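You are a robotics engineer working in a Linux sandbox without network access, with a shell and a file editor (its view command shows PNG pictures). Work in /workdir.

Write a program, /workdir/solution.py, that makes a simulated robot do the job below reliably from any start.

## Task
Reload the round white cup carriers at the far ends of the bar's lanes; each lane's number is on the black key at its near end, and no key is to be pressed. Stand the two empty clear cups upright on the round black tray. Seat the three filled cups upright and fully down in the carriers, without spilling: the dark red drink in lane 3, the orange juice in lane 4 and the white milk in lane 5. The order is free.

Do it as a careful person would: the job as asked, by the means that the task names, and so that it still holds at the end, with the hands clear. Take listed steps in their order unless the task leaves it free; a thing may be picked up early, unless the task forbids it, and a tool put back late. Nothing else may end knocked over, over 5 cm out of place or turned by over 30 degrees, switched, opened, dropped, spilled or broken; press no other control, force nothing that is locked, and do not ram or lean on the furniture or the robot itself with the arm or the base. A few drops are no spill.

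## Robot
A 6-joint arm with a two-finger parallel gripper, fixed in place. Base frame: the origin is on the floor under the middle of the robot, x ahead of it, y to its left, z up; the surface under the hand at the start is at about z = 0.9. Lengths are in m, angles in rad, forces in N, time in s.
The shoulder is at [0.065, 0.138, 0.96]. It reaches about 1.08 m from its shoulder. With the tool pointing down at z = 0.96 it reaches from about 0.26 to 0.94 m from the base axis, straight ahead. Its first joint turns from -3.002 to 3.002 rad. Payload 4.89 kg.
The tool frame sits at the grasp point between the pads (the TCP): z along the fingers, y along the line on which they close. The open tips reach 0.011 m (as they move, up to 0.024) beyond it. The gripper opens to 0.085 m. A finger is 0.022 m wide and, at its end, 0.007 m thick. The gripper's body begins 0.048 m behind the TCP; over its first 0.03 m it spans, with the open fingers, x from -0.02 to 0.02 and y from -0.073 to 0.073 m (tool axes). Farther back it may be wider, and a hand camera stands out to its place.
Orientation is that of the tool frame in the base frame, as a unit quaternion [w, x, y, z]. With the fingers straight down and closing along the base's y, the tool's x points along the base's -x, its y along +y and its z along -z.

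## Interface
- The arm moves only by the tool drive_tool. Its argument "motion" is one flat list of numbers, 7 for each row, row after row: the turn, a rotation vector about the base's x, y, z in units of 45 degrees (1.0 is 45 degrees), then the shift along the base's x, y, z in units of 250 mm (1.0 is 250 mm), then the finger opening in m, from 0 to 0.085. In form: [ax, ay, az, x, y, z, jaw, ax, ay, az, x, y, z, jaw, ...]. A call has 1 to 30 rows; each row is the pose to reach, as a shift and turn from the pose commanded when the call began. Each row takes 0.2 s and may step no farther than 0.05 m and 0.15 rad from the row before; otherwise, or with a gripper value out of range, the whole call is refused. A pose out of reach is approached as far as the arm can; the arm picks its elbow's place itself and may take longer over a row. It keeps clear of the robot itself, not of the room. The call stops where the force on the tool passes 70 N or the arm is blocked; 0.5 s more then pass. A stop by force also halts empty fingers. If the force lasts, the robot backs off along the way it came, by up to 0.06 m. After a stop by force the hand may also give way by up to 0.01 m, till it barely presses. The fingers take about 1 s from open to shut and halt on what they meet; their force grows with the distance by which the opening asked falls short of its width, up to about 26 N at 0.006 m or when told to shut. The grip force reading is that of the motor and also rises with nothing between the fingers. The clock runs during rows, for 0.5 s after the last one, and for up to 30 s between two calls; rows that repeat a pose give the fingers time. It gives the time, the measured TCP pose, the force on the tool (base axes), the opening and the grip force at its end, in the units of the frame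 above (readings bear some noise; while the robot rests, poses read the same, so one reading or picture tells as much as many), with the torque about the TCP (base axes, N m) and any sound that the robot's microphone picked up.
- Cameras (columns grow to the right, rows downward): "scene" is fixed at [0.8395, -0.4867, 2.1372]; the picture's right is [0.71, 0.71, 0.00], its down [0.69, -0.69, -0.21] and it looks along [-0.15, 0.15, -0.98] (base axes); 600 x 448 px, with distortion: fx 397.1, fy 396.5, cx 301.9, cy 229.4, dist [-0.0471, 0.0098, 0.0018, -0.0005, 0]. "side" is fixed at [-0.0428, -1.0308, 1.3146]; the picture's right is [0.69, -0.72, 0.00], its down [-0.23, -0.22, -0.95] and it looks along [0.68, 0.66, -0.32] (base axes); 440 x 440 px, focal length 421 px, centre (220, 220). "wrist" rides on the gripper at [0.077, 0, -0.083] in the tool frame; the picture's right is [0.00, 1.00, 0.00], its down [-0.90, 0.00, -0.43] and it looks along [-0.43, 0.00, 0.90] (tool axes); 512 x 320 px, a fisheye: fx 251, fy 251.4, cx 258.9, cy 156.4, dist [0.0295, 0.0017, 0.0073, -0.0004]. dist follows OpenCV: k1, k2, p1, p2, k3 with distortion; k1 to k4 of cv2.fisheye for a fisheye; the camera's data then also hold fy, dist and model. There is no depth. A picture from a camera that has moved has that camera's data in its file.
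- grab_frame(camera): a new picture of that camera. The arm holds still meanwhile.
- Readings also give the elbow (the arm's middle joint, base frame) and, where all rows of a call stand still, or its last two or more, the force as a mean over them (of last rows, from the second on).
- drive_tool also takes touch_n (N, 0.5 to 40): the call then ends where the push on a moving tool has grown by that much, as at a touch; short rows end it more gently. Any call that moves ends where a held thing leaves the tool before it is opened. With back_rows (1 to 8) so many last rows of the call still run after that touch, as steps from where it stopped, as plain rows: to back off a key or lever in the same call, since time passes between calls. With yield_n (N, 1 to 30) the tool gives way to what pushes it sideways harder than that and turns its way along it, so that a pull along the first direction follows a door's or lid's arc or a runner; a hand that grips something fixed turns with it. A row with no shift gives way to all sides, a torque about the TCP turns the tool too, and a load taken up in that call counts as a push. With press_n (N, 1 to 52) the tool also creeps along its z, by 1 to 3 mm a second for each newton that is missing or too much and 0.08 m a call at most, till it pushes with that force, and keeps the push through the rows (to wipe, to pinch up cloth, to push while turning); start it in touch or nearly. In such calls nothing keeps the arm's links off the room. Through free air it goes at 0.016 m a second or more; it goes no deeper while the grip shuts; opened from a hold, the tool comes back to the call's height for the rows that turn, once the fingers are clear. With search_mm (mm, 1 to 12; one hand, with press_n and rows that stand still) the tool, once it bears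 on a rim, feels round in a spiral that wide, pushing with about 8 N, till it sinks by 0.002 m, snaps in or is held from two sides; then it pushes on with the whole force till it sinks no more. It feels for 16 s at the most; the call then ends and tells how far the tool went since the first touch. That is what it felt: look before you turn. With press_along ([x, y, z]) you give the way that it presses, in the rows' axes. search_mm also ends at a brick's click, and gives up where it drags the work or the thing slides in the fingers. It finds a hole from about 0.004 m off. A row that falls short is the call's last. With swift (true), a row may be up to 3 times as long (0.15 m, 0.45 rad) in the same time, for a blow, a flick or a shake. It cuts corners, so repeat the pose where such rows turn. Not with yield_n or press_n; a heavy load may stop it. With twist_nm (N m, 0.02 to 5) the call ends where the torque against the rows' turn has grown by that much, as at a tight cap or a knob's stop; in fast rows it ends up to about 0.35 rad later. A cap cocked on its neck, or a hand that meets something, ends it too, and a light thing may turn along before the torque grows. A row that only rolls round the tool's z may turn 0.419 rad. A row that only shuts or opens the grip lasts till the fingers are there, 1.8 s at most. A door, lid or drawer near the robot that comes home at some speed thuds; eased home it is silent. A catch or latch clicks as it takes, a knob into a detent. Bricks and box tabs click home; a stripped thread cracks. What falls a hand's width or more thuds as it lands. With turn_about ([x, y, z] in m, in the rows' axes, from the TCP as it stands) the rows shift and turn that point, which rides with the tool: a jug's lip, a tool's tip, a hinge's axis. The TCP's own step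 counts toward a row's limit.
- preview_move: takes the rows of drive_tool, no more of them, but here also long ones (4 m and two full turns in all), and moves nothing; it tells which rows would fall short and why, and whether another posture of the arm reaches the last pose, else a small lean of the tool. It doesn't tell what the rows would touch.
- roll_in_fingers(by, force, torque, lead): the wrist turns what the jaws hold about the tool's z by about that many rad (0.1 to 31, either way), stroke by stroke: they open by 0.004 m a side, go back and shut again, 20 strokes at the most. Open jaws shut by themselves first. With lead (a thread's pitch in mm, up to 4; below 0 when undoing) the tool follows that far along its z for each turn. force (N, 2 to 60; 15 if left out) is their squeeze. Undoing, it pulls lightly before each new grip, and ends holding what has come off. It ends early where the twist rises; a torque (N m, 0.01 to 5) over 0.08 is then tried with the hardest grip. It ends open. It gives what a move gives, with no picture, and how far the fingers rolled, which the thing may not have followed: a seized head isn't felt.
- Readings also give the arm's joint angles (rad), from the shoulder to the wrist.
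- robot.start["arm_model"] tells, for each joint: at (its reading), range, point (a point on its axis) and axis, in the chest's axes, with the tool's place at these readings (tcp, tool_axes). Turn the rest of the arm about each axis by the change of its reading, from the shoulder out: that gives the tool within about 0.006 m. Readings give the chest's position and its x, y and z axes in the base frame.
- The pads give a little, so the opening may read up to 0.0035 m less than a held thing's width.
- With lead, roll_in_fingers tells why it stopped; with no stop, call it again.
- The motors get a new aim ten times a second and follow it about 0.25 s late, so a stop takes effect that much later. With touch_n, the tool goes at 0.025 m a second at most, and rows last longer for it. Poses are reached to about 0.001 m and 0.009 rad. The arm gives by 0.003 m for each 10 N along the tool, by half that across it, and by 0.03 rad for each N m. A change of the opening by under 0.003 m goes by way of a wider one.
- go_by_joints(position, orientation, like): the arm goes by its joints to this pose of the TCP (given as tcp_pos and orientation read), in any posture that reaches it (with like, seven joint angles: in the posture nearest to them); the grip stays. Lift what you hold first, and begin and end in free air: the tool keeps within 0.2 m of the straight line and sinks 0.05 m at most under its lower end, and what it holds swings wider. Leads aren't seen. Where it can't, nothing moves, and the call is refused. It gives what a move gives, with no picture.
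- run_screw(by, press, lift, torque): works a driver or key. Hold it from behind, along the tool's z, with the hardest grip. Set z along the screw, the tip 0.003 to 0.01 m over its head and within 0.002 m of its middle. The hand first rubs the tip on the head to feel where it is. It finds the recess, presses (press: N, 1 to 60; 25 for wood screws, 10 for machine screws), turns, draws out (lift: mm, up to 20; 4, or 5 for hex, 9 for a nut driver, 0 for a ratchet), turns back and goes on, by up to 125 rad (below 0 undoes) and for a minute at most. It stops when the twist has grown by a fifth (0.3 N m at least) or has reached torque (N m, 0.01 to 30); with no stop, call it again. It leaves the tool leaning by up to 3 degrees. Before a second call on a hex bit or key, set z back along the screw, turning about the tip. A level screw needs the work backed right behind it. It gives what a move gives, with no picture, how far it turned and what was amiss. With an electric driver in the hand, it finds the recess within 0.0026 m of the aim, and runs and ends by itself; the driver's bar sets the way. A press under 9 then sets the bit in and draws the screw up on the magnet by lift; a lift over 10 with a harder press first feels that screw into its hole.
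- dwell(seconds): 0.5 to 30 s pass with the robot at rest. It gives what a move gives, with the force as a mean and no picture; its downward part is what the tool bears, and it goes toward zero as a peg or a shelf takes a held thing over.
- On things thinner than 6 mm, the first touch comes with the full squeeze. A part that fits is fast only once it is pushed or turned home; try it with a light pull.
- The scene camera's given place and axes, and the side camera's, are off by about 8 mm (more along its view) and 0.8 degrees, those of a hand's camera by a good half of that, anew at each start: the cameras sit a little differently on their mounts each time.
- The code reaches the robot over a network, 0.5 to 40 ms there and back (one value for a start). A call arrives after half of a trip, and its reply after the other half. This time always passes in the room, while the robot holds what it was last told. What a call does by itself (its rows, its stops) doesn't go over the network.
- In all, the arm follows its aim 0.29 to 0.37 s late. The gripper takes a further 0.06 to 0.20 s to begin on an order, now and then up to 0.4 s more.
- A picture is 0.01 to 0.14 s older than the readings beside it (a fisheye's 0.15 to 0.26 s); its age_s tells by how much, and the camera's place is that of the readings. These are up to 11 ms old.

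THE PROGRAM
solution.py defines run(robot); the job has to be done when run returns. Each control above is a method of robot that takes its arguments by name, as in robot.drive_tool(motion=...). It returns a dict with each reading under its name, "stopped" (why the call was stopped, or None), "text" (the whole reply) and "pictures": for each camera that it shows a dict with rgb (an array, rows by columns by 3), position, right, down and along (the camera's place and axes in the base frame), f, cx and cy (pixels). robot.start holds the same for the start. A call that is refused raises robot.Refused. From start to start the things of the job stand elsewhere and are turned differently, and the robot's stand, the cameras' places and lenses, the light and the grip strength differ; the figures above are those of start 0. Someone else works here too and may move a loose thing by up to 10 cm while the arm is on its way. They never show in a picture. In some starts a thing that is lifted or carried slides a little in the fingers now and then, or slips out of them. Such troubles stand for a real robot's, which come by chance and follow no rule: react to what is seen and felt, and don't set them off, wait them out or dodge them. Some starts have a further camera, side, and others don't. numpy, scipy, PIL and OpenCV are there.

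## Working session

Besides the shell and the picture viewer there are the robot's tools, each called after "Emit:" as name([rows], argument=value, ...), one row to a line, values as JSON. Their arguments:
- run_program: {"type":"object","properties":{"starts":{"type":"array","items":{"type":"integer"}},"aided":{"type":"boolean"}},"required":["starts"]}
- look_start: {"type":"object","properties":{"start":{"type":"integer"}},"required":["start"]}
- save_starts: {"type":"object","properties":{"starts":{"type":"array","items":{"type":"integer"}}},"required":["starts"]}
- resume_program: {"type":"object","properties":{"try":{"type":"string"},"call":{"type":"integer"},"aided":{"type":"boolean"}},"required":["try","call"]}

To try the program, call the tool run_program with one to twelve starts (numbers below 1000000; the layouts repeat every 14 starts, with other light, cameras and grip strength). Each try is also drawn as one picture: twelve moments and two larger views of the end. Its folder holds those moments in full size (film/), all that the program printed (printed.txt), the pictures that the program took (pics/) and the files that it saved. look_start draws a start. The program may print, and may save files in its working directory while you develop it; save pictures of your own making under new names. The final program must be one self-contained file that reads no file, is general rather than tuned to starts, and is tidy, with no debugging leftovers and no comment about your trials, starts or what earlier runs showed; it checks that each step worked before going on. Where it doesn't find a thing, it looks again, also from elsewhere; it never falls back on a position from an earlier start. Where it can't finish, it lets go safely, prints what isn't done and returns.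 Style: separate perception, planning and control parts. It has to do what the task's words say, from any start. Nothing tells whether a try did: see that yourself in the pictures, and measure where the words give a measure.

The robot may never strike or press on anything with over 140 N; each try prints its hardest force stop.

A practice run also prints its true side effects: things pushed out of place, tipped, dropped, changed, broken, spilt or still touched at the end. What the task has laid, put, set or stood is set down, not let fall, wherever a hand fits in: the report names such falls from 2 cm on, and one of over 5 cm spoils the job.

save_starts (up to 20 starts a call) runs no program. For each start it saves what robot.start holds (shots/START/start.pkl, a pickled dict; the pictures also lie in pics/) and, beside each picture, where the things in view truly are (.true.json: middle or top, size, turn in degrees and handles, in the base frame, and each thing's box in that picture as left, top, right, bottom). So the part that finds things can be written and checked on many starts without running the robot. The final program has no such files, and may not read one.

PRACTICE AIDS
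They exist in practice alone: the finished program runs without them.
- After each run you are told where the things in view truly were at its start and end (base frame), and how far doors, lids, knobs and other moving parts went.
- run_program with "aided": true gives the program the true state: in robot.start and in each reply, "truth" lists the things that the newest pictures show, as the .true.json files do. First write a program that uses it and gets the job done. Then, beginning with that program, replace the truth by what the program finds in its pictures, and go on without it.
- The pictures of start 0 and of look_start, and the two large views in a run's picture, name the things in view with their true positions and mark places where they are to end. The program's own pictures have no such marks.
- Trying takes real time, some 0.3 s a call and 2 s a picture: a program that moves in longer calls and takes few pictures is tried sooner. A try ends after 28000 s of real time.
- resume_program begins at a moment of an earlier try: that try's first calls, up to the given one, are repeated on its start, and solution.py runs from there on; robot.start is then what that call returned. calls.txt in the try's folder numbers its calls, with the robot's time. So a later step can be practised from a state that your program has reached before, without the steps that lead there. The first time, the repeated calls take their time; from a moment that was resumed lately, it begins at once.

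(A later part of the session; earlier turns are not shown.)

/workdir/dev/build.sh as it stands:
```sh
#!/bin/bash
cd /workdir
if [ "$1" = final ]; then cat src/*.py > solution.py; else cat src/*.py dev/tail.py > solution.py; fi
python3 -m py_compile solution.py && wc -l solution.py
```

View /workdir/view/a.png

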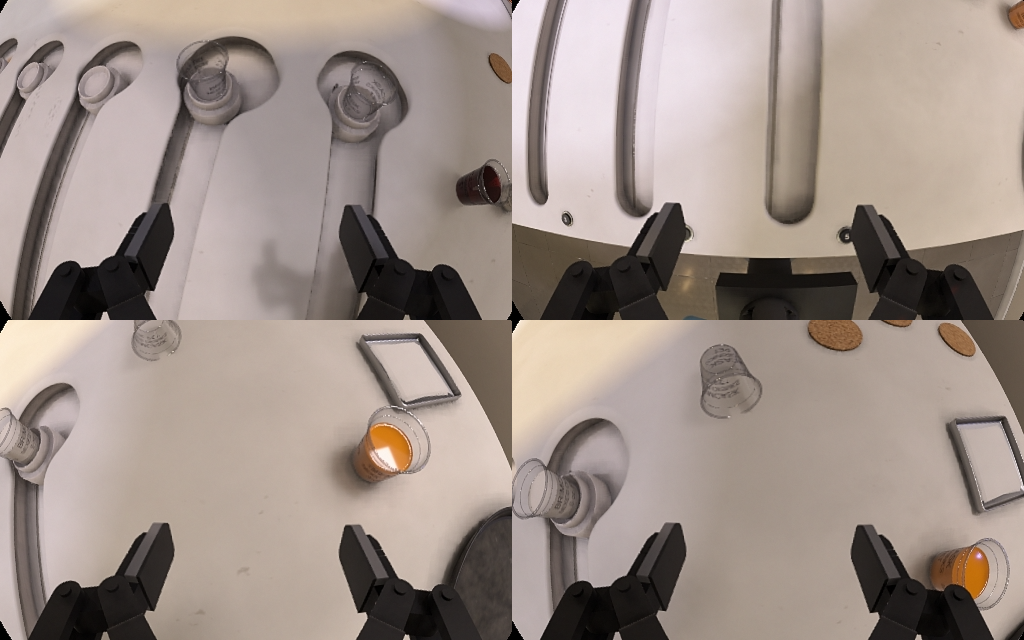

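```bash
cd /workdir; ls; wc -l src/*.py; cat src/g_job.py
```

```text
__pycache__
dev
pics
runs
shots
solution.py
src
start0
view
   75 src/a_base.py
  218 src/b_view.py
  359 src/c_things.py
  299 src/e_plan.py
  132 src/f_hand.py
  407 src/g_job.py
 1490 total


# ------------------------------------------------------------------ the job

# Tours of high views: the TCP's distance from the base, bearing in degrees, height over the
# counter and the tool's tilt in degrees. Each further tour is made only if things are missing.
TOURS = [
    [(0.42, 40, 0.3, 20), (0.72, 30, 0.27, 42), (0.72, 8, 0.27, 42), (0.72, -17, 0.27, 42),
     (0.72, -42, 0.27, 42), (0.42, -38, 0.3, 20), (0.42, 0, 0.3, 20)],
    [(0.4, 20, 0.22, 10), (0.55, 55, 0.22, 15), (0.82, 38, 0.2, 42), (0.85, 20, 0.2, 42), (0.85, -4, 0.2, 42),
     (0.85, -28, 0.2, 42), (0.78, -47, 0.25, 42), (0.58, -28, 0.25, 25), (0.4, -20, 0.22, 10)],
]
EMPTIES = ("first empty cup", "second empty cup")
ALL_CUPS = (*EMPTIES, *LANE_OF)


class Job:
    def __init__(self, robot):
        self.arm, self.world = Arm(robot.start), World()
        self.hand, self.plan = Hand(robot, self.arm), Planner(self.arm, self.world)
        self.done = set()
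        self.held = None  # the cup's name, the cup as last seen in the fingers and the pose then

    # -- finding things

    def view_of(self, point, back=FAR_LOOK):
        pose = self.plan.look(point, back)
        if pose is None:
            raise Trouble("a place can't be looked at")
        self.hand.travel(pose)
        return self.hand.look()

    def tour(self, stops):
        """Pictures from these high poses; they also tell how the camera sits on its mount."""
        views = []
        for radius, bearing, height, tilt in stops:
            place = at_height(self.arm.root + radius * heading(rad(bearing)), COUNTER_Z + height)
            self.hand.travel(Pose(place, rad(bearing), rad(tilt)))
            views.append(self.hand.look())
        self.hand.mount = find_mount([view.picture for view in views], views[-1].pose, self.hand.reading["gripper_width"])
        return [View(view.picture, view.pose, self.hand.mount) for view in views]

    def survey(self):
        """Finds the tray, the carriers and the cups, as far as they are not known."""
        world, views, ahead = self.world, [], self.arm.root + [0.55, 0, 0]
        for stops in TOURS:
            if world.tray is not None and len(world.seats) == len(LANE_OF) and len(world.cups) == len(ALL_CUPS):
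                return
            views += self.tour(stops)
            if world.tray is None:
                world.tray = find_tray(views, ahead, 1.0)
            looked = list(world.seats.values())
            if len(world.seats) < len(LANE_OF):
                for lane, key in self.read_keys(key_row(views, ahead, 0.8)).items():
                    if lane in LANE_OF.values() and lane not in world.seats:
                        self.find_carrier(lane, carrier_spots(views, key, world.forward))
            for spot in cup_spots(views, ahead, 0.95):
                known = [cup.foot for cup in world.cups.values()] + list(world.seats.values())
                on_counter = world.edge is None or (spot - world.edge) @ world.forward > 0.02
                if len(world.cups) < len(ALL_CUPS) and on_counter and all(gap(spot, p) > 0.07 for p in known):
                    with suppress(Trouble):
                        self.note_cups(self.view_of(spot), spot, 0.1)
            for seat in looked:
                if len(world.cups) < len(ALL_CUPS):
                    self.note_cups(self.view_of(seat, NEAR_LOOK - 0.02), seat, 0.03)
        if world.tray is None:
            raise Trouble("the tray was not found")

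    def read_keys(self, row):
        """Lane number to key. Also finds the lanes' direction and the counter's edge."""
        if len(row) < 2:
            return {}
        across = np.linalg.svd(row - np.mean(row, 0))[2][0]
        forward = np.cross(across, UP) * np.sign(np.cross(across, UP) @ (row[0] - self.arm.root))
        readings = []
        for key in sorted(row, key=lambda key: gap(key, self.arm.root)):
            pose = self.plan.key_look(key)
            if pose is None or set(LANE_OF.values()) <= set(number_keys(readings, forward)):
                continue
            self.hand.travel(pose)
            view = self.hand.look()
            scores = digit_scores(view, key, forward)
            if max(scores.values()) > 0.72:
                readings.append((key, scores))
                if self.world.edge is None:
                    self.world.forward, self.world.edge = forward, counter_edge(view, key, forward)
                    self.arm.mind_edge(self.world.edge, forward)
        return number_keys(readings, forward)

    def find_carrier(self, lane, spots):
        for spot in spots:
            view = self.view_of(spot, NEAR_LOOK)
            seat, score = fit_carrier(view, spot, 0.02)
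            if score > 0.25:
                self.world.seats[lane] = seat
                self.note_cups(view, seat, 0.03)
                return

    def note_cups(self, view, around, reach):
        """Adds the cups that this view shows round a place and that are not yet known."""
        cups = self.world.cups
        for cup in upright_cups(view, around, reach, self.world.seats.values()):
            name = cup.drink or next((name for name in EMPTIES if name not in cups), None)
            if name and name not in cups and all(gap(cup.foot, other.foot) > 0.06 for other in cups.values()):
                cups[name] = cup

    def spot_again(self, name, view, reach, expected=True):
        """Updates the named cup, and others that have moved, from a view. Tells whether the
        cup shows there upright."""
        world, seen = self.world, False
        cups, last = world.cups, world.grounded(world.cups[name])
        for cup in upright_cups(view, last.foot, reach, world.seats.values(), [last] * expected):
            alike = [key for key in cups if cups[key].drink == cup.drink]
            key = min(alike, key=lambda key: gap(cups[key].foot, cup.foot), default=None)
            if key and (key == name or 0.015 < gap(cups[key].foot, cup.foot) < reach) and not (seen and key == name):
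                cups[key] = world.grounded(replace(cups[key], foot=cup.foot, axis=cup.axis))
                seen |= key == name
        return seen

    def search(self, name):
        """Looks for a cup that is not where it was, first there and then round about. One
        that is not found is forgotten, so that a new survey looks for it."""
        last = self.world.cups[name]
        outward = heading(self.arm.bearing(last.foot))
        aside = np.cross(UP, outward)
        for shift in (0 * UP, -0.1 * outward, 0.12 * aside, -0.12 * aside, 0.12 * outward, 0.26 * aside, -0.26 * aside):
            pose = self.plan.look(last.foot + shift, FAR_LOOK + 0.03)
            if pose is None:
                continue
            self.hand.travel(pose)
            view = self.hand.look()
            lying = None if last.drink else lying_cup(view, at_height(last.foot + shift, TRAY_Z), 0.17, self.world.tray)
            if lying and all(gap(lying.foot, cup.foot) > 0.03 for key, cup in self.world.cups.items() if key != name):
                self.world.cups[name] = lying
                return
            if self.spot_again(name, view, 0.35, expected=False):
                return
        del self.world.cups[name]
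        raise Trouble("it was not found again")

    def check_tray(self, view):
        """Follows the tray, and what stands on it, if it has been moved. Tells whether it has."""
        world = self.world
        tray = find_tray([view], world.tray, 0.16)
        if tray is None or gap(tray, world.tray) < 0.015:
            return False
        for name, cup in world.cups.items():
            if world.on_tray(cup):
                world.cups[name] = replace(cup, foot=cup.foot + tray - world.tray)
        world.tray = tray
        return True

    def check_goal(self, name):
        """Looks at where the named cup is to go, with the hand still free."""
        world, drink = self.world, self.world.cups[name].drink
        if not drink:
            self.check_tray(self.view_of(world.tray, FAR_LOOK + 0.05))
            return
        lane = LANE_OF[drink]
        view = self.view_of(world.seats[lane], NEAR_LOOK)
        seat, score = fit_carrier(view, world.seats[lane], 0.015)
        if score < 0.25 or upright_cups(view, seat, 0.03, [seat]):
            self.note_cups(view, seat, 0.03)
            raise Trouble(f"the carrier of lane {lane} is not seen to be free")
        world.seats[lane] = seat

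    def check_cup(self, name):
        """Looks at a cup that has been set down. It is done only if it is seen in its place."""
        view = self.view_of(self.world.cups[name].foot)
        if name in EMPTIES:
            self.check_tray(view)
        self.done.discard(name)
        if self.spot_again(name, view, 0.15) and self.world.in_place(self.world.cups[name]):
            self.done.add(name)

    # -- handling cups

    def refit(self, cup, reach):
        """The cup as a new picture shows it, near where it was; None if it doesn't show there."""
        views = [self.hand.look()]
        if cup.lying:
            seen, score = fit_lying(views, cup, reach / 2)
        else:
            seen, _ = fit_cup(views, cup, reach, 0.004)
            if cup.lean > rad(3):
                seen, _ = fit_leaning(views, seen, [0])
            score = sureness(views[0], seen)
        return seen if score > CUP_CLEAR else None

    def close_in(self, name, grasp):
        """From the far look into the grasp, checking the cup on the way; then grips it.
        Tells whether the cup was where it should be."""
        hand, cup = self.hand, self.world.cups[name]
        hand.move(grasp.backed(NEAR_LOOK))
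        seen = self.refit(cup, 0.009)
        if seen:
            self.world.cups[name] = seen = self.world.grounded(seen)
            grasp, cup = grasp.shifted(seen.point(GRIP_HEIGHT) - cup.point(GRIP_HEIGHT)), seen
            seen = None if hand.move(grasp, touch=4) else cup if cup.lying else self.refit(cup, 0.006)
        if not seen:
            hand.move(grasp.backed(NEAR_LOOK + 0.02))
            return False
        grasp = grasp.shifted(seen.point(GRIP_HEIGHT) - cup.point(GRIP_HEIGHT))
        if np.linalg.norm(grasp.p - hand.pose.p) > 0.0015:
            hand.move(grasp)
        self.held = (name, seen, hand.pose)
        hand.grip()
        return True

    def pick_upright(self, name, goal):
        """Takes the named cup where it is now seen to stand. Tells whether it is held."""
        cups = self.world.cups
        for _ in range(3):
            room, grasp = self.plan.transfer(name, goal)
            if room < SCANT:
                raise Trouble("there is no room to take it")
            self.hand.travel(grasp.backed(FAR_LOOK))
            before = dict(cups)
            if not self.spot_again(name, self.hand.look(), 0.15):
                self.search(name)
                return False
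            if all(gap(before[key].foot, cup.foot) < 0.015 for key, cup in cups.items()):
                return self.close_in(name, grasp_pose(cups[name], grasp.azimuth, grasp.tilt))
        return False

    def right_cup(self, name):
        """Stands the named fallen cup up on the tray, or else first lays it down more handily."""
        hand, cups = self.hand, self.world.cups
        room, grasp, righting = self.plan.fallen_grasp(name)
        if room < SCANT:
            raise Trouble("it lies out of reach")
        before, hover = cups[name], self.arm.raised(grasp.backed(NEAR_LOOK + 0.04), COUNTER_Z)
        hand.travel(hover)
        cups[name], score = fit_lying([hand.look()], before, 0.009)
        shift = cups[name].point(GRIP_HEIGHT) - before.point(GRIP_HEIGHT)
        if score < CUP_CLEAR:
            self.search(name)
        elif np.linalg.norm(shift) < 0.01 and cups[name].axis @ before.axis > np.cos(0.1):
            if self.close_in(name, grasp.shifted(shift)):
                self.set_down() if righting else self.lay_down()

    def lay_down(self):
        """Lays the held cup on the tray so that it can be stood up from there."""
        hand, (name, cup, pose) = self.hand, self.held
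        room, down = self.plan.laying(name, cup, pose)
        if room < SCANT:
            raise Trouble("there is no room to turn it round")
        hand.move(hand.pose.shifted(0.03 * UP), 0.01)
        hand.travel(down.shifted(0.03 * UP))
        hand.move(down.shifted(0.012 * UP))
        hand.lower(0.018)
        self.world.cups[name], self.held = cup.carried(pose, hand.pose), None
        hand.release()
        hand.move(hand.pose.backed(NEAR_LOOK))
        self.search(name)

    def cup_in_hand(self):
        """Sees how the cup now sits in the fingers: it may have slid and pitched."""
        name, cup, pose = self.held
        view, cup, dent = self.hand.look(), cup.carried(pose, self.hand.pose), self.hand.dent
        best = CUP_CLEAR
        for reach in (0.006, 0.016):
            if best < 0.42:
                shifted, _ = fit_cup([view], cup, reach, reach + 0.002, dent)
                seen, score = fit_leaning([view], shifted, rad([-14, -7, 0, 7, 14]), dent=dent)
                if score > best:
                    best, self.held = score, (name, seen, view.pose)
        return view

    def placing(self, goal=None):
        """The goal, if none is given the held cup's best one, and the pose that stands it there."""
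        name, cup, pose = self.held
        goals = [goal] if goal is not None else self.plan.tray_spots(name)
        room, best = self.plan.choose((room, (goal, down)) for goal in goals
                                      for room, down in [self.plan.placing(name, cup, pose, goal)])
        if room < SCANT:
            raise Trouble("there is no room to set it down")
        return best

    def set_down(self, goal=None):
        """Carries the held cup to the goal or else the tray, stands it there and lets go."""
        hand = self.hand
        hand.move(hand.pose.shifted(0.02 * UP), 0.01)
        spot, down = self.placing(goal)
        if gap(down.p, hand.pose.p) > 0.03 or abs(down.tilt - hand.pose.tilt) > 0.25:
            hand.travel(self.arm.raised(down, CARRY_Z))
            view = self.cup_in_hand()
            if goal is None and self.check_tray(view):
                spot, down = self.placing()
                hand.travel(self.arm.raised(down, CARRY_Z))
        for _ in range(3):
            if self.touch_down(spot):
                self.let_go()
                return
            hand.move(hand.pose.shifted(0.015 * UP), 0.005)
        raise Trouble("it would not stand in its place")

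    def touch_down(self, spot):
        """Steadies the held cup upright over the spot and lowers it till it touches. Tells
        whether it is then seen to stand there and not, say, on a carrier's lip."""
        hand = self.hand
        down = self.placing(spot)[1]
        for height in (0.035, 0.018, 0.018, 0.018):
            hand.move(self.arm.raised(down, down.p[2] + height))
            self.cup_in_hand()
            down = self.placing(spot)[1]
            if height < 0.02 and abs(down.tilt - hand.pose.tilt) < rad(2) and gap(down.p, hand.pose.p) < 0.003:
                break
        hand.move(down.shifted(0.012 * UP))
        hand.lower(0.022)
        self.cup_in_hand()
        name, cup, pose = self.held
        return self.world.stands(cup.carried(pose, hand.pose), spot)

    def let_go(self):
        """Opens, backs off and notes how the cup stands."""
        hand, (name, cup, pose) = self.hand, self.held
        cup = cup.carried(pose, hand.pose)
        cup = self.world.cups[name] = replace(cup, foot=cup.point(GRIP_HEIGHT) - GRIP_HEIGHT * UP, axis=UP)
        hand.release()
        self.held, views = None, [hand.look()]
        for back in (NEAR_LOOK, FAR_LOOK - NEAR_LOOK):
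            hand.move(hand.pose.backed(back))
            views.insert(0, hand.look())
        cup, _ = fit_cup(views, cup, 0.012, 0.008)
        seen, _ = fit_leaning(views[-1:], cup, [0])
        score = cup_score(views, seen)
        if score < CUP_CLEAR or not self.world.in_place(seen):
            seen, score = fit_leaning(views, cup, rad([-12, 0, 12, 24]), rad([-12, 0, 12]))
        if score < CUP_CLEAR:
            self.check_cup(name)
            return
        self.world.cups[name] = seen if seen.lean > rad(6) else replace(seen, foot=seen.point(0.07) - 0.07 * UP, axis=UP)
        if self.world.in_place(seen):
            self.done.add(name)

    def put_back(self):
        """Frees the hand after a mishap; a held cup goes back to where it was taken from."""
        hand = self.hand
        if hand.holding:
            cup = self.world.cups[self.held[0]]
            with suppress(Trouble):
                self.lay_down() if cup.lying else self.set_down(cup.foot)
        with suppress(Trouble):
            if hand.holding:
                hand.lower(hand.pose.p[2] - COUNTER_Z - 0.03)
        with suppress(Trouble):
            hand.release()
            if hand.pose.p[2] < CARRY_Z - 0.04:
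                hand.move(hand.pose.backed(NEAR_LOOK))

    def shift_cup(self, name):
        """One try at bringing the named cup to its place."""
        cup = self.world.cups[name]
        try:
            if cup.lying:
                self.right_cup(name)
                return
            if gap(cup.foot, self.plan.goal(name)) > 0.03:
                self.check_goal(name)
            goal = self.plan.goal(name)
            if goal is not None and self.pick_upright(name, goal):
                self.set_down(goal if cup.drink else None)
        except Dropped as trouble:
            print(f"{name}: {trouble}")
            self.world.cups[name] = replace(cup, foot=at_height(self.hand.pose.p, COUNTER_Z), axis=UP)
            self.put_back()
            self.search(name)

    def make_room(self):
        """Has cups on the tray that crowd a fallen one stood elsewhere."""
        cups = self.world.cups
        for fallen in [cup for cup in cups.values() if cup.lying]:
            self.done -= {name for name in EMPTIES if name in cups and gap(cups[name].foot, fallen.point(GRIP_HEIGHT)) < 0.14}

    def work(self):
        tries = dict.fromkeys(ALL_CUPS, 0)
        for _ in range(3):
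            self.survey()
            while name := self.plan.next_cup([name for name in self.world.cups if name not in self.done and tries[name] < 10]):
                tries[name] += 1
                try:
                    self.shift_cup(name)
                except Trouble as trouble:
                    if self.hand.blocks > 2:
                        raise
                    print(f"{name}: {trouble}")
                    tries[name] += 2
                    self.put_back()
            for name in sorted(self.done, key=lambda name: -self.arm.bearing(self.world.cups[name].foot)):
                self.check_cup(name)
            if len(self.done) == len(ALL_CUPS):
                return
            self.make_room()


def run(robot):
    job = Job(robot)
    try:
        job.work()
    except Trouble as trouble:
        print(f"Stopped: {trouble}")
        job.put_back()
    if job.hand.cracked:
        print("A cup was heard to crack.")
    left = [name for name in ALL_CUPS if name not in job.done]
    print("Not done: " + ", ".join(left) if left else "All cups are in place.")
```

```bash
cd /workdir; cat src/a_base.py src/f_hand.py
```

```text
"""Reload the bar's cup carriers: empty cups go on the tray, each drink into its lane.

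Parts: geometry, perception (pictures to things), planning (reach, clearance, places),
control (the hand's moves) and the job that ties them together.
"""
import itertools
from contextlib import suppress
from dataclasses import dataclass, field, replace
from functools import cached_property

import cv2
import numpy as np
from scipy.optimize import least_squares
from scipy.spatial.transform import Rotation

rad = np.radians
UP = np.array([0.0, 0.0, 1.0])

LANE_OF = {"red drink": 3, "orange juice": 4, "milk": 5}
COUNTER_Z = 0.9


# ------------------------------------------------------------------ geometry

def unit(v):
    return v / (np.linalg.norm(v, axis=-1, keepdims=True) + 1e-12)


def heading(angle):
    return np.stack([np.cos(angle), np.sin(angle), np.zeros_like(angle)], -1)


def gap(a, b):
    """Level distance between points."""
    return np.linalg.norm(a[..., :2] - b[..., :2], axis=-1)


def at_height(p, z):
    return np.array([p[0], p[1], z])


def spokes(axis, count):
    """Unit vectors that go round an axis (or round each of several)."""
    first = unit(np.cross(axis, [0.31, 0.62, 0.45]))
    second = np.cross(axis, first)
    turn = np.arange(count)[:, None] * 2 * np.pi / count
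    return first[..., None, :] * np.cos(turn) + second[..., None, :] * np.sin(turn)


@dataclass(frozen=True, eq=False)
class Pose:
    """A tool pose. Pointing down, the camera's side faces the azimuth; tilt swings the
    fingers toward the azimuth and lean swings them across it."""
    p: np.ndarray
    azimuth: float
    tilt: float
    lean: float = 0.0

    @cached_property
    def axes(self):
        turn = Rotation.from_euler("ZXY", [self.azimuth, self.lean, -self.tilt])
        return turn.as_matrix() * [1, -1, -1]

    def shifted(self, shift):
        return replace(self, p=self.p + shift)

    def backed(self, distance):
        return self.shifted(-distance * self.axes[:, 2])

    @staticmethod
    def from_reading(reading):
        w, x, y, z = reading["orientation"]
        axes = Rotation.from_quat([x, y, z, w]).as_matrix() * [1, -1, -1]
        azimuth, lean, pitch = Rotation.from_matrix(axes).as_euler("ZXY")
        return Pose(np.array(reading["tcp_pos"], float), azimuth, -pitch, lean)


# ------------------------------------------------------------------ control

OPEN, ROUND_CUP, ON_CUP = 0.085, 0.0755, 0.066  # openings
GRIP_STEP = 0.0036  # smaller changes of the opening go by way of a wider one
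GRIP_FIRM, GRIP_WEAK, GRIP_NONE = 7.0, 4.5, 1.0  # N


class Trouble(Exception):
    """A step did not work out."""


class Dropped(Trouble):
    """The cup has left the fingers."""


class Hand:
    """Moves the tool and the fingers and takes the wrist camera's pictures."""

    def __init__(self, robot, arm):
        self.robot, self.arm = robot, arm
        self.reading = robot.start
        self.opening, self.holding = OPEN, False
        self.mount = np.zeros(4)
        self.blocks = 0  # moves that something stood in the way of
        self.cracked = False

    @property
    def pose(self):
        return self.arm.unwound(Pose.from_reading(self.reading))

    @property
    def squeeze(self):
        return self.reading["grip_force"]

    @property
    def dent(self):
        """By what part of its width the fingers squeeze the held cup."""
        return max(CUP_WIDTH - self.reading["gripper_width"], 0) / (2 * CUP_RIM.radius)

    def look(self):
        return View(self.robot.grab_frame(camera="wrist")["pictures"]["wrist"], self.pose, self.mount)

    def drive(self, poses, touch=None):
        """One call through these poses. Tells whether it ended early, at a touch of so many
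        newtons or as a cup that is not yet held shifted between the fingers."""
        start = self.pose
        rows = [[*Rotation.from_matrix(pose.axes @ start.axes.T).as_rotvec() / rad(45),
                 *(pose.p - start.p) / 0.25, self.opening] for pose in poses + poses[-1:] * 2]
        options = {"touch_n": touch} if touch else {}
        try:
            self.reading = self.robot.drive_tool(motion=np.ravel(rows).tolist(), **options)
        except self.robot.Refused as refusal:
            raise Trouble(f"a move was refused: {refusal}") from None
        self.cracked |= "crack" in str(self.reading.get("heard"))
        stopped = self.reading["stopped"] or ""
        if self.holding and ("left the tool" in stopped or self.squeeze < GRIP_NONE):
            self.holding = False
            raise Dropped("a cup slipped out of the fingers")
        if stopped and "as much as was asked" not in stopped and "left the tool" not in stopped:
            self.blocks += 1
            raise Trouble(f"a move ended early: {stopped}")
        return bool(stopped)

    def move(self, goal, step=0.015, curved=False, touch=None):
        """Goes to the goal with a soft start and end, straight or round the base. Tells
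        whether it ended at a touch."""
        start, goal, root = self.pose, self.arm.unwound(self.arm.kept_off(goal)), self.arm.root
        ends = np.array([[*pose.p, pose.azimuth, pose.tilt, pose.lean, self.arm.bearing(pose.p), gap(pose.p, root)]
                         for pose in (start, goal)])
        astray = start.p - self.arm.kept_off(start).p

        def between(part):
            x, y, z, azimuth, tilt, lean, bearing, radius = ends[0] + part * (ends[1] - ends[0])
            place = at_height(root + radius * heading(bearing) if curved else (x, y), z)
            return self.arm.kept_off(Pose(place, azimuth, tilt, lean)).shifted((1 - part) * astray)

        pace = max(np.linalg.norm(between(part + 0.1).p - between(part).p) for part in np.arange(10) / 10) * 10
        rows = max(pace / step, np.abs(ends[1] - ends[0])[3:6].sum() / 0.11, 1)
        legs = int(np.ceil(rows / (18 if self.holding else 25)))
        speeds = np.convolve(np.ones(int(np.ceil(rows / legs))), np.ones(3))
        for leg in range(legs):
            if self.drive([between((leg + part) / legs) for part in np.cumsum(speeds) / speeds.sum()], touch) and touch:
                return True
            if self.holding and self.squeeze < GRIP_WEAK:
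                self.grip()
        if not touch and np.linalg.norm(self.pose.p - goal.p) > 0.015:
            raise Trouble("the arm fell short of a pose")
        return False

    def travel(self, goal):
        """Goes to the goal over the tops of the cups. Wide turns of the tool are made
        pointing down, where every azimuth is in reach."""
        start, goal = self.pose, self.arm.unwound(goal)
        if start.p[2] < CARRY_Z - 0.01:
            self.move(self.arm.raised(start, CARRY_Z), 0.02)
        sides = [pose.azimuth - self.arm.bearing(pose.p) for pose in (start, goal)]
        if abs(sides[0] - sides[1]) > rad(100) or start.tilt * goal.tilt < -0.05:
            for pose in (start, goal):
                bearing, radius = self.arm.bearing(pose.p), np.clip(gap(pose.p, self.arm.root), 0.45, 0.75)
                middle = at_height(self.arm.root + radius * heading(bearing), max(CARRY_Z + 0.03, pose.p[2]))
                self.move(Pose(middle, pose.azimuth, 0.0), 0.04, curved=True)
        above = self.arm.raised(goal, CARRY_Z)
        self.move(above, 0.04, curved=True)
        if np.linalg.norm(above.p - goal.p) > 0.001:
            self.move(goal, 0.02)

    def set_opening(self, opening):
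        self.opening = opening
        if self.drive([self.pose]):
            self.drive([self.pose])

    def grip(self):
        """Takes a firm hold that is far from cracking the cup. The fingers go there in one
        step: asked for a faint squeeze, they may bear down with their full force."""
        if not self.holding:
            self.set_opening(ROUND_CUP)
            self.set_opening(ON_CUP)
        while self.squeeze < GRIP_FIRM and self.opening > 0.06:
            self.set_opening(self.opening - GRIP_STEP)
        self.holding = self.squeeze >= GRIP_NONE
        if not self.holding:
            raise Dropped("the fingers shut on nothing")

    def release(self):
        self.holding = False
        self.set_opening(OPEN)

    def lower(self, depth):
        """Lowers the held cup by that much at most. Tells whether it touched down."""
        return self.move(self.pose.shifted(-depth * UP), 0.002 if depth < 0.03 else 0.004, touch=2.5)
```

```bash
cd /workdir; cat src/e_plan.py
```

```text
# ------------------------------------------------------------------ planning

GRIP_HEIGHT = 0.058  # of the TCP over a held cup's foot
CARRY_Z = COUNTER_Z + 0.165  # a held cup's foot clears the rims of standing cups
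FAR_LOOK, NEAR_LOOK = 0.15, 0.07  # how far the tool stands back from a grasp to look
SHOULDER_REACH = 0.212  # of the shoulder's housing from the first joint's axis
AMPLE, TIGHT, SCANT = 0.015, 0.008, 0.002  # clearances
GRIP_TILTS = rad([42, 44, 40, 46, 38, 48, 50, 52, 54, 56])
SIDES = rad([12, 6, 20, 0, 30, -10, 40, -20, 50, 60, 70])  # of the tool's azimuth from the bearing

# Ways to take a lying cup: the tool's azimuth from the cup's mouth, its tilt and its lean.
# From the mouth's side the cup can be stood up; taken otherwise it can only be turned round.
LEANS = (0, 12, -12, 24, -24)
RIGHTING_WAYS = rad([(0, tilt, lean) for tilt in (-34, -40, -27, -20) for lean in LEANS])
TURNING_WAYS = rad([(turn, tilt, lean) for tilt in (0, 12, -12, 24, -24, 38, -38) for lean in LEANS for turn in (0, 180)])

# Balls round the open gripper and the camera: tool x, y, z and radius.
HAND_BALLS = np.array(
    [[0, 0, z, 0.042] for z in (-0.11, -0.15, -0.2, -0.26)]
    + [[0, y, -0.066, 0.022] for y in (-0.052, -0.026, 0, 0.026, 0.052)]
    + [[0, s * y, z, r] for s in (-1, 1) for y, z, r in ((0.056, -0.04, 0.017), (0.048, -0.018, 0.012), (0.046, 0.002, 0.011))]
    + [[0.077, 0, -0.095, 0.025], [0.045, 0, -0.11, 0.025]])


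class Arm:
    """The arm's reach and body in closed form, from the lengths in the start's arm model."""

    def __init__(self, start):
        model, axes = start["arm_model"], np.array(start["chest axes"])
        joints = np.array(model["point"]) @ axes + start["chest position"]
        tcp = np.array(model["tcp"]) @ axes + start["chest position"]
        ways = np.array(model["axis"]) @ axes
        self.root = joints[0]
        self.upper = np.linalg.norm(np.cross(joints[3] - joints[1], ways[1]))
        self.fore = np.linalg.norm(np.cross(joints[4] - joints[3], ways[1]))
        self.hand = (tcp - joints[5]) @ ways[6]
        self.link = abs((tcp - joints[5]) @ ways[5])
        self.offset = (tcp - self.hand * ways[6] - self.root) @ ways[1]
        self.roll_limit = model["range"][6][1] - 0.04
        self.least_swing = rad(-62)  # cautious till the counter's edge has been seen

    def mind_edge(self, edge, forward):
        """Limits the swing to the right, which brings the shoulder's housing toward the counter."""
        part = (edge - self.root) @ forward / SHOULDER_REACH
        self.least_swing = np.arctan2(forward[1], forward[0]) - (np.arcsin(part) if part < 1 else np.pi)

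    def bearing(self, point):
        return np.arctan2(point[1] - self.root[1], point[0] - self.root[0])

    def swing(self, pose):
        """The first joint's angle."""
        wrist = pose.p - self.hand * pose.axes[:, 2]
        return self.bearing(wrist) - np.arcsin(min(self.offset / gap(wrist, self.root), 1))

    def kept_off(self, pose):
        """The pose, shifted if need be to keep the wrist off the base and the shoulder off the counter."""
        wrist = pose.p - self.hand * pose.axes[:, 2]
        radius = max(gap(wrist, self.root), 0.27)
        bearing = max(self.bearing(wrist), self.least_swing + np.arcsin(self.offset / radius))
        return pose.shifted(at_height(self.root + radius * heading(bearing), wrist[2]) - wrist)

    def unwound(self, pose):
        """The pose with its azimuth in the one turn that the last joint covers."""
        swing = self.swing(pose)
        return replace(pose, azimuth=swing + (pose.azimuth - swing) % (2 * np.pi))

    def body(self, pose, spare):
        """Balls (x, y, z, radius) round arm and hand, or None where the pose is not within
        reach with so much to spare."""
        x, _, z = pose.axes.T
        wrist, swing = pose.p - self.hand * z, self.swing(pose)
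        across = heading(swing + np.pi / 2)
        outward = np.cross(z, across)
        knuckle = wrist - self.link * unit(outward)
        line = knuckle - self.offset * across - self.root
        span = np.linalg.norm(line)
        if (not 0.25 < span < self.upper + self.fore - spare or gap(wrist, self.root) < 0.275 or swing < self.least_swing
                or np.linalg.norm(outward) < 0.25 or np.arccos(np.clip(-x @ unit(outward), -1, 1)) > self.roll_limit):
            return None
        along = (span ** 2 + self.upper ** 2 - self.fore ** 2) / (2 * span)
        elbow = self.root + along * unit(line) + np.sqrt(self.upper ** 2 - along ** 2) * np.cross(unit(line), across)
        shoulder = self.root + self.offset * across
        limbs = [(0.6 * shoulder + 0.4 * (elbow + self.offset * across), elbow + self.offset * across, 0.055),
                 (elbow + self.offset * across, elbow, 0.06), (elbow, self.root + line, 0.045),
                 (self.root + line, knuckle, 0.045), (knuckle - 0.022 * unit(outward), wrist, 0.045)]
        balls = [np.c_[np.linspace(a, b, 7), np.full(7, radius)] for a, b, radius in limbs]
        return np.vstack([*balls, np.c_[pose.p + HAND_BALLS[:, :3] @ pose.axes.T, HAND_BALLS[:, 3]]])

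    def raised(self, pose, z):
        """The pose at that height at least, drawn in toward the base till it is in easy reach."""
        pose = replace(pose, p=at_height(pose.p, max(pose.p[2], z)))
        drawn = (pose.shifted(-step * heading(self.bearing(pose.p))) for step in np.arange(0, 0.3, 0.01))
        return next((p for p in drawn if self.body(p, 0.012) is not None), pose)


@dataclass
class World:
    """What is known of the bar and the things on it."""
    forward: np.ndarray = None  # along the lanes, away from the robot
    edge: np.ndarray = None  # a point of the counter's near edge
    seats: dict = field(default_factory=dict)  # by lane number
    tray: np.ndarray = None
    cups: dict = field(default_factory=dict)  # by name

    def on_tray(self, cup):
        return gap(cup.foot, self.tray) < TRAY_RIM.radius - 0.035

    def grounded(self, cup):
        """The cup as it would stand: in the carrier, on the tray or on the counter."""
        if cup.lean > rad(3):
            return cup
        seat = next((seat for seat in self.seats.values() if gap(cup.foot, seat) < 0.005), None)
        ground = TRAY_Z if self.on_tray(cup) else COUNTER_Z
        return replace(cup, foot=at_height(cup.foot, ground) if seat is None else seat, axis=UP, seated=seat is not None)

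    def stands(self, cup, spot):
        """Whether a cup that is still held bears on the ground at this spot, so that it will
        settle upright there."""
        down = cup.foot[2] - WALL_RADIUS * np.sin(cup.lean) < spot[2] + 0.004
        if any(gap(spot, seat) < 0.005 for seat in self.seats.values()):
            return down and cup.lean < rad(10) and gap(cup.foot, spot) < 0.005
        return down and cup.lean < rad(16)

    def in_place(self, cup):
        if cup.drink:
            return gap(cup.point(CUP_RIM.height), self.seats[LANE_OF[cup.drink]]) < 0.006 and cup.lean < rad(6)
        return self.on_tray(cup) and cup.lean < rad(10)

    def posts(self, without=None):
        """Upright posts (x, y, top, radius) that stand for the cups and the tray's rim."""
        posts = [[*cup.point(height)[:2], COUNTER_Z + 0.086, 0.041] for name, cup in self.cups.items()
                 if name != without for height in (0.02, 0.075)]
        if self.tray is not None:
            posts += [[*p[:2], COUNTER_Z + 0.024, 0.005] for p in self.tray + 0.171 * spokes(UP, 72)]
        return np.reshape(posts, (-1, 4))


def grasp_pose(cup, azimuth, tilt):
    """The pose in which the pads pinch an upright cup just under its step."""
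    return Pose(cup.point(GRIP_HEIGHT) - 0.003 * heading(azimuth), azimuth, tilt)


class Planner:
    """Chooses tool poses that are in reach and keep the arm clear of what the world holds."""

    def __init__(self, arm, world):
        self.arm, self.world = arm, world

    def room(self, poses, posts, spare=0.012):
        """The least clearance in these poses; -1 where one lacks the spare reach."""
        least = 1.0
        for pose in poses:
            balls = self.arm.body(pose, spare)
            if balls is None:
                return -1.0
            beside = (gap(balls[:, None], posts) - posts[:, 3]).clip(0)
            above = (balls[:, None, 2] - posts[:, 2]).clip(0)
            least = min(least, (balls[:, 2] - balls[:, 3]).min() - TRAY_Z,
                        (np.hypot(beside, above) - balls[:, 3:]).min(initial=1.0))
        return least

    def room_to_work(self, pose, posts, spare=0.012):
        """The least clearance in a pose at a cup, on the way in and out, and on lifting."""
        return self.room([pose, pose.backed(NEAR_LOOK / 2), pose.backed(NEAR_LOOK), pose.shifted(0.025 * UP)], posts, spare)

    @staticmethod
    def choose(options, enough=AMPLE):
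        """From (room, option) pairs in order of liking, the first with enough room, else the roomiest."""
        best = (-1.0, None)
        for room, option in options:
            if room >= enough:
                return enough, option
            if room > best[0] + 0.001:
                best = (room, option)
        return best

    def azimuths(self, point):
        return self.arm.bearing(point) + SIDES

    def look(self, point, back):
        """A pose from which to look at a cup's place on the counter."""
        cup, posts = Cup(at_height(point, COUNTER_Z)), self.world.posts()
        poses = (grasp_pose(cup, azimuth, tilt).backed(back + more) for more in (0, 0.05, 0.1, 0.2)
                 for tilt in rad([42, 50, 30, 56, 15, 0]) for azimuth in self.azimuths(point))
        return self.choose((self.room([pose], posts), pose) for pose in poses)[1]

    def key_look(self, key):
        """A pose from which to read a key, which then shows between the fingers."""
        bearing, posts = self.arm.bearing(key), self.world.posts()
        poses = (Pose(at_height(key + out * heading(bearing), COUNTER_Z + 0.11), bearing + side, tilt)
                 for out in (0, 0.04, 0.08) for tilt in rad([0, 20, 40]) for side in SIDES)
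        return self.choose((self.room([pose], posts), pose) for pose in poses)[1]

    def grasp(self, name, foot, tilt):
        """The room and the pose for the hand at this tilt round the named cup, standing there."""
        posts = self.world.posts(name)
        poses = (grasp_pose(Cup(foot), azimuth, tilt) for azimuth in self.azimuths(foot))
        return self.choose((self.room_to_work(pose, posts), pose) for pose in poses)

    def transfer(self, name, goal):
        """The room and the grasp for taking the named cup to a goal, which takes the same tilt."""
        def option(tilt):
            room, pose = self.grasp(name, self.world.cups[name].foot, tilt)
            return min(room, self.grasp(name, goal, tilt)[0]), pose

        return self.choose(option(tilt) for tilt in GRIP_TILTS)

    def placing(self, name, held, pose, goal):
        """The room and the tool pose that stand the cup, as it is held in this pose, on the
        goal: upright, or as nearly so as the arm's reach allows."""
        posts = self.world.posts(name)
        x, y, z = held.axis @ pose.axes

        def option(azimuth, tilt):
            turned = Pose(pose.p, azimuth, tilt, -np.arcsin(y))
            down = turned.shifted(goal - held.carried(pose, turned).foot)
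            return self.room_to_work(down, posts, 0.005), down

        for error in rad([0, 2, -2, 4, -4, 6, -6, 9, -9]):
            room, down = self.choose(option(azimuth, np.arctan2(x, -z) + error) for azimuth in self.azimuths(goal))
            if room > SCANT:
                return room, down
        return -1.0, None

    def lying_grasp(self, name, cup, ways):
        """The room and the pose for taking the named cup, lying thus, in one of these ways."""
        posts, mouthward = self.world.posts(name), np.arctan2(cup.axis[1], cup.axis[0])
        poses = (Pose(cup.point(GRIP_HEIGHT - 0.003), mouthward + turn, tilt, lean).backed(0.004) for turn, tilt, lean in ways)
        return self.choose(((self.room_to_work(pose, posts), pose) for pose in poses), TIGHT)

    def laying(self, name, held, pose):
        """The room and the tool pose that lay the cup, as it is held in this pose, on the
        tray so that it can then be stood up."""
        posts = self.world.posts(name)

        def option(spot, side):
            turn = self.arm.bearing(spot) + np.pi + side - np.arctan2(held.axis[1], held.axis[0])
            turned = replace(pose, azimuth=pose.azimuth + turn, lean=0.0)
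            down = turned.shifted(spot + LYING_RADIUS * UP - held.carried(pose, turned).point(LYING_MIDDLE))
            room = self.room_to_work(down, posts)
            if room > SCANT:
                room = min(room, self.lying_grasp(name, held.carried(pose, down), RIGHTING_WAYS[:6])[0])
            return room, down

        spots = sorted(self.tray_spots(name), key=lambda spot: gap(spot, self.world.tray))
        return self.choose((option(spot, side) for side in rad([0, 30, -30, 60, -60, 90, -90]) for spot in spots), TIGHT)

    def fallen_grasp(self, name):
        """The room and the grasp for the named lying cup, and whether that grasp stands it up."""
        cup = self.world.cups[name]
        room, pose = self.lying_grasp(name, cup, RIGHTING_WAYS)
        if room > SCANT and any(self.placing(name, cup, pose, spot)[0] > SCANT for spot in self.tray_spots(name)):
            return room, pose, True
        for way in TURNING_WAYS:
            room, pose = self.lying_grasp(name, cup, [way])
            if room > SCANT and self.laying(name, cup, pose)[0] > SCANT:
                return room, pose, False
        return -1.0, None, False

    def tray_spots(self, name):
        """Free places on the tray for the named cup. Those come first that let two cups
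        stand side by side, in easy reach."""
        tray, others = self.world.tray, [cup for key, cup in self.world.cups.items() if key != name]
        outward, handy = heading(self.arm.bearing(tray)), np.clip(0.6 - gap(tray, self.arm.root), -0.028, 0.06)
        spots = [p for radius in (0.075, 0.1, 0.035) for p in tray + radius * spokes(UP, 16)]

        def apart(spot):
            return min([gap(spot, cup.point(height)) for cup in others for height in (0, 0.08)] + [0.135])

        def liking(spot):
            along, across = (spot - tray) @ outward, (spot - tray) @ np.cross(UP, outward)
            return 3 * apart(spot) - abs(along - handy) - abs(abs(across) - 0.07)

        return sorted((spot for spot in spots if apart(spot) > 0.1), key=liking, reverse=True)

    def goal(self, name):
        """Where the named cup's foot is to stand, or None while that place is taken."""
        cups = self.world.cups
        if not cups[name].drink:
            return self.choose((self.grasp(name, spot, GRIP_TILTS[0])[0], spot) for spot in self.tray_spots(name))[1]
        seat = self.world.seats.get(LANE_OF[cups[name].drink])
        if seat is not None and all(gap(cup.point(LYING_MIDDLE), seat) > 0.085 for key, cup in cups.items() if key != name):
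            return seat
        return None

    def next_cup(self, names):
        """The cup to move next, or None: its goal is free and the arm has room. Fallen cups
        go first, then those bound farthest, since they need the flattest grip."""
        def room(name):
            if self.world.cups[name].lying:
                return AMPLE if self.fallen_grasp(name)[0] > SCANT else -1.0
            return self.transfer(name, goals[name])[0]

        goals = {name: goal for name in names for goal in [self.goal(name)] if goal is not None}
        order = sorted(goals, key=lambda name: (self.world.cups[name].lying, gap(goals[name], self.arm.root)), reverse=True)
        best, name = self.choose((room(name), name) for name in order)
        return name if best > SCANT else None
```

```bash
cd /workdir; bash dev/build.sh final; tail -15 solution.py; wc -l solution.py; cp solution.py dev/sol_033_final.py; python3 -c "import solution"; ls runs | tail -5
```

```text
1490 solution.py
                return
            self.make_room()


def run(robot):
    job = Job(robot)
    try:
        job.work()
    except Trouble as trouble:
        print(f"Stopped: {trouble}")
        job.put_back()
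    if job.hand.cracked:
        print("A cup was heard to crack.")
    left = [name for name in ALL_CUPS if name not in job.done]
    print("Not done: " + ", ".join(left) if left else "All cups are in place.")
1490 solution.py
032_start135
032_start136
032_start137
032_start138
032_start139
```

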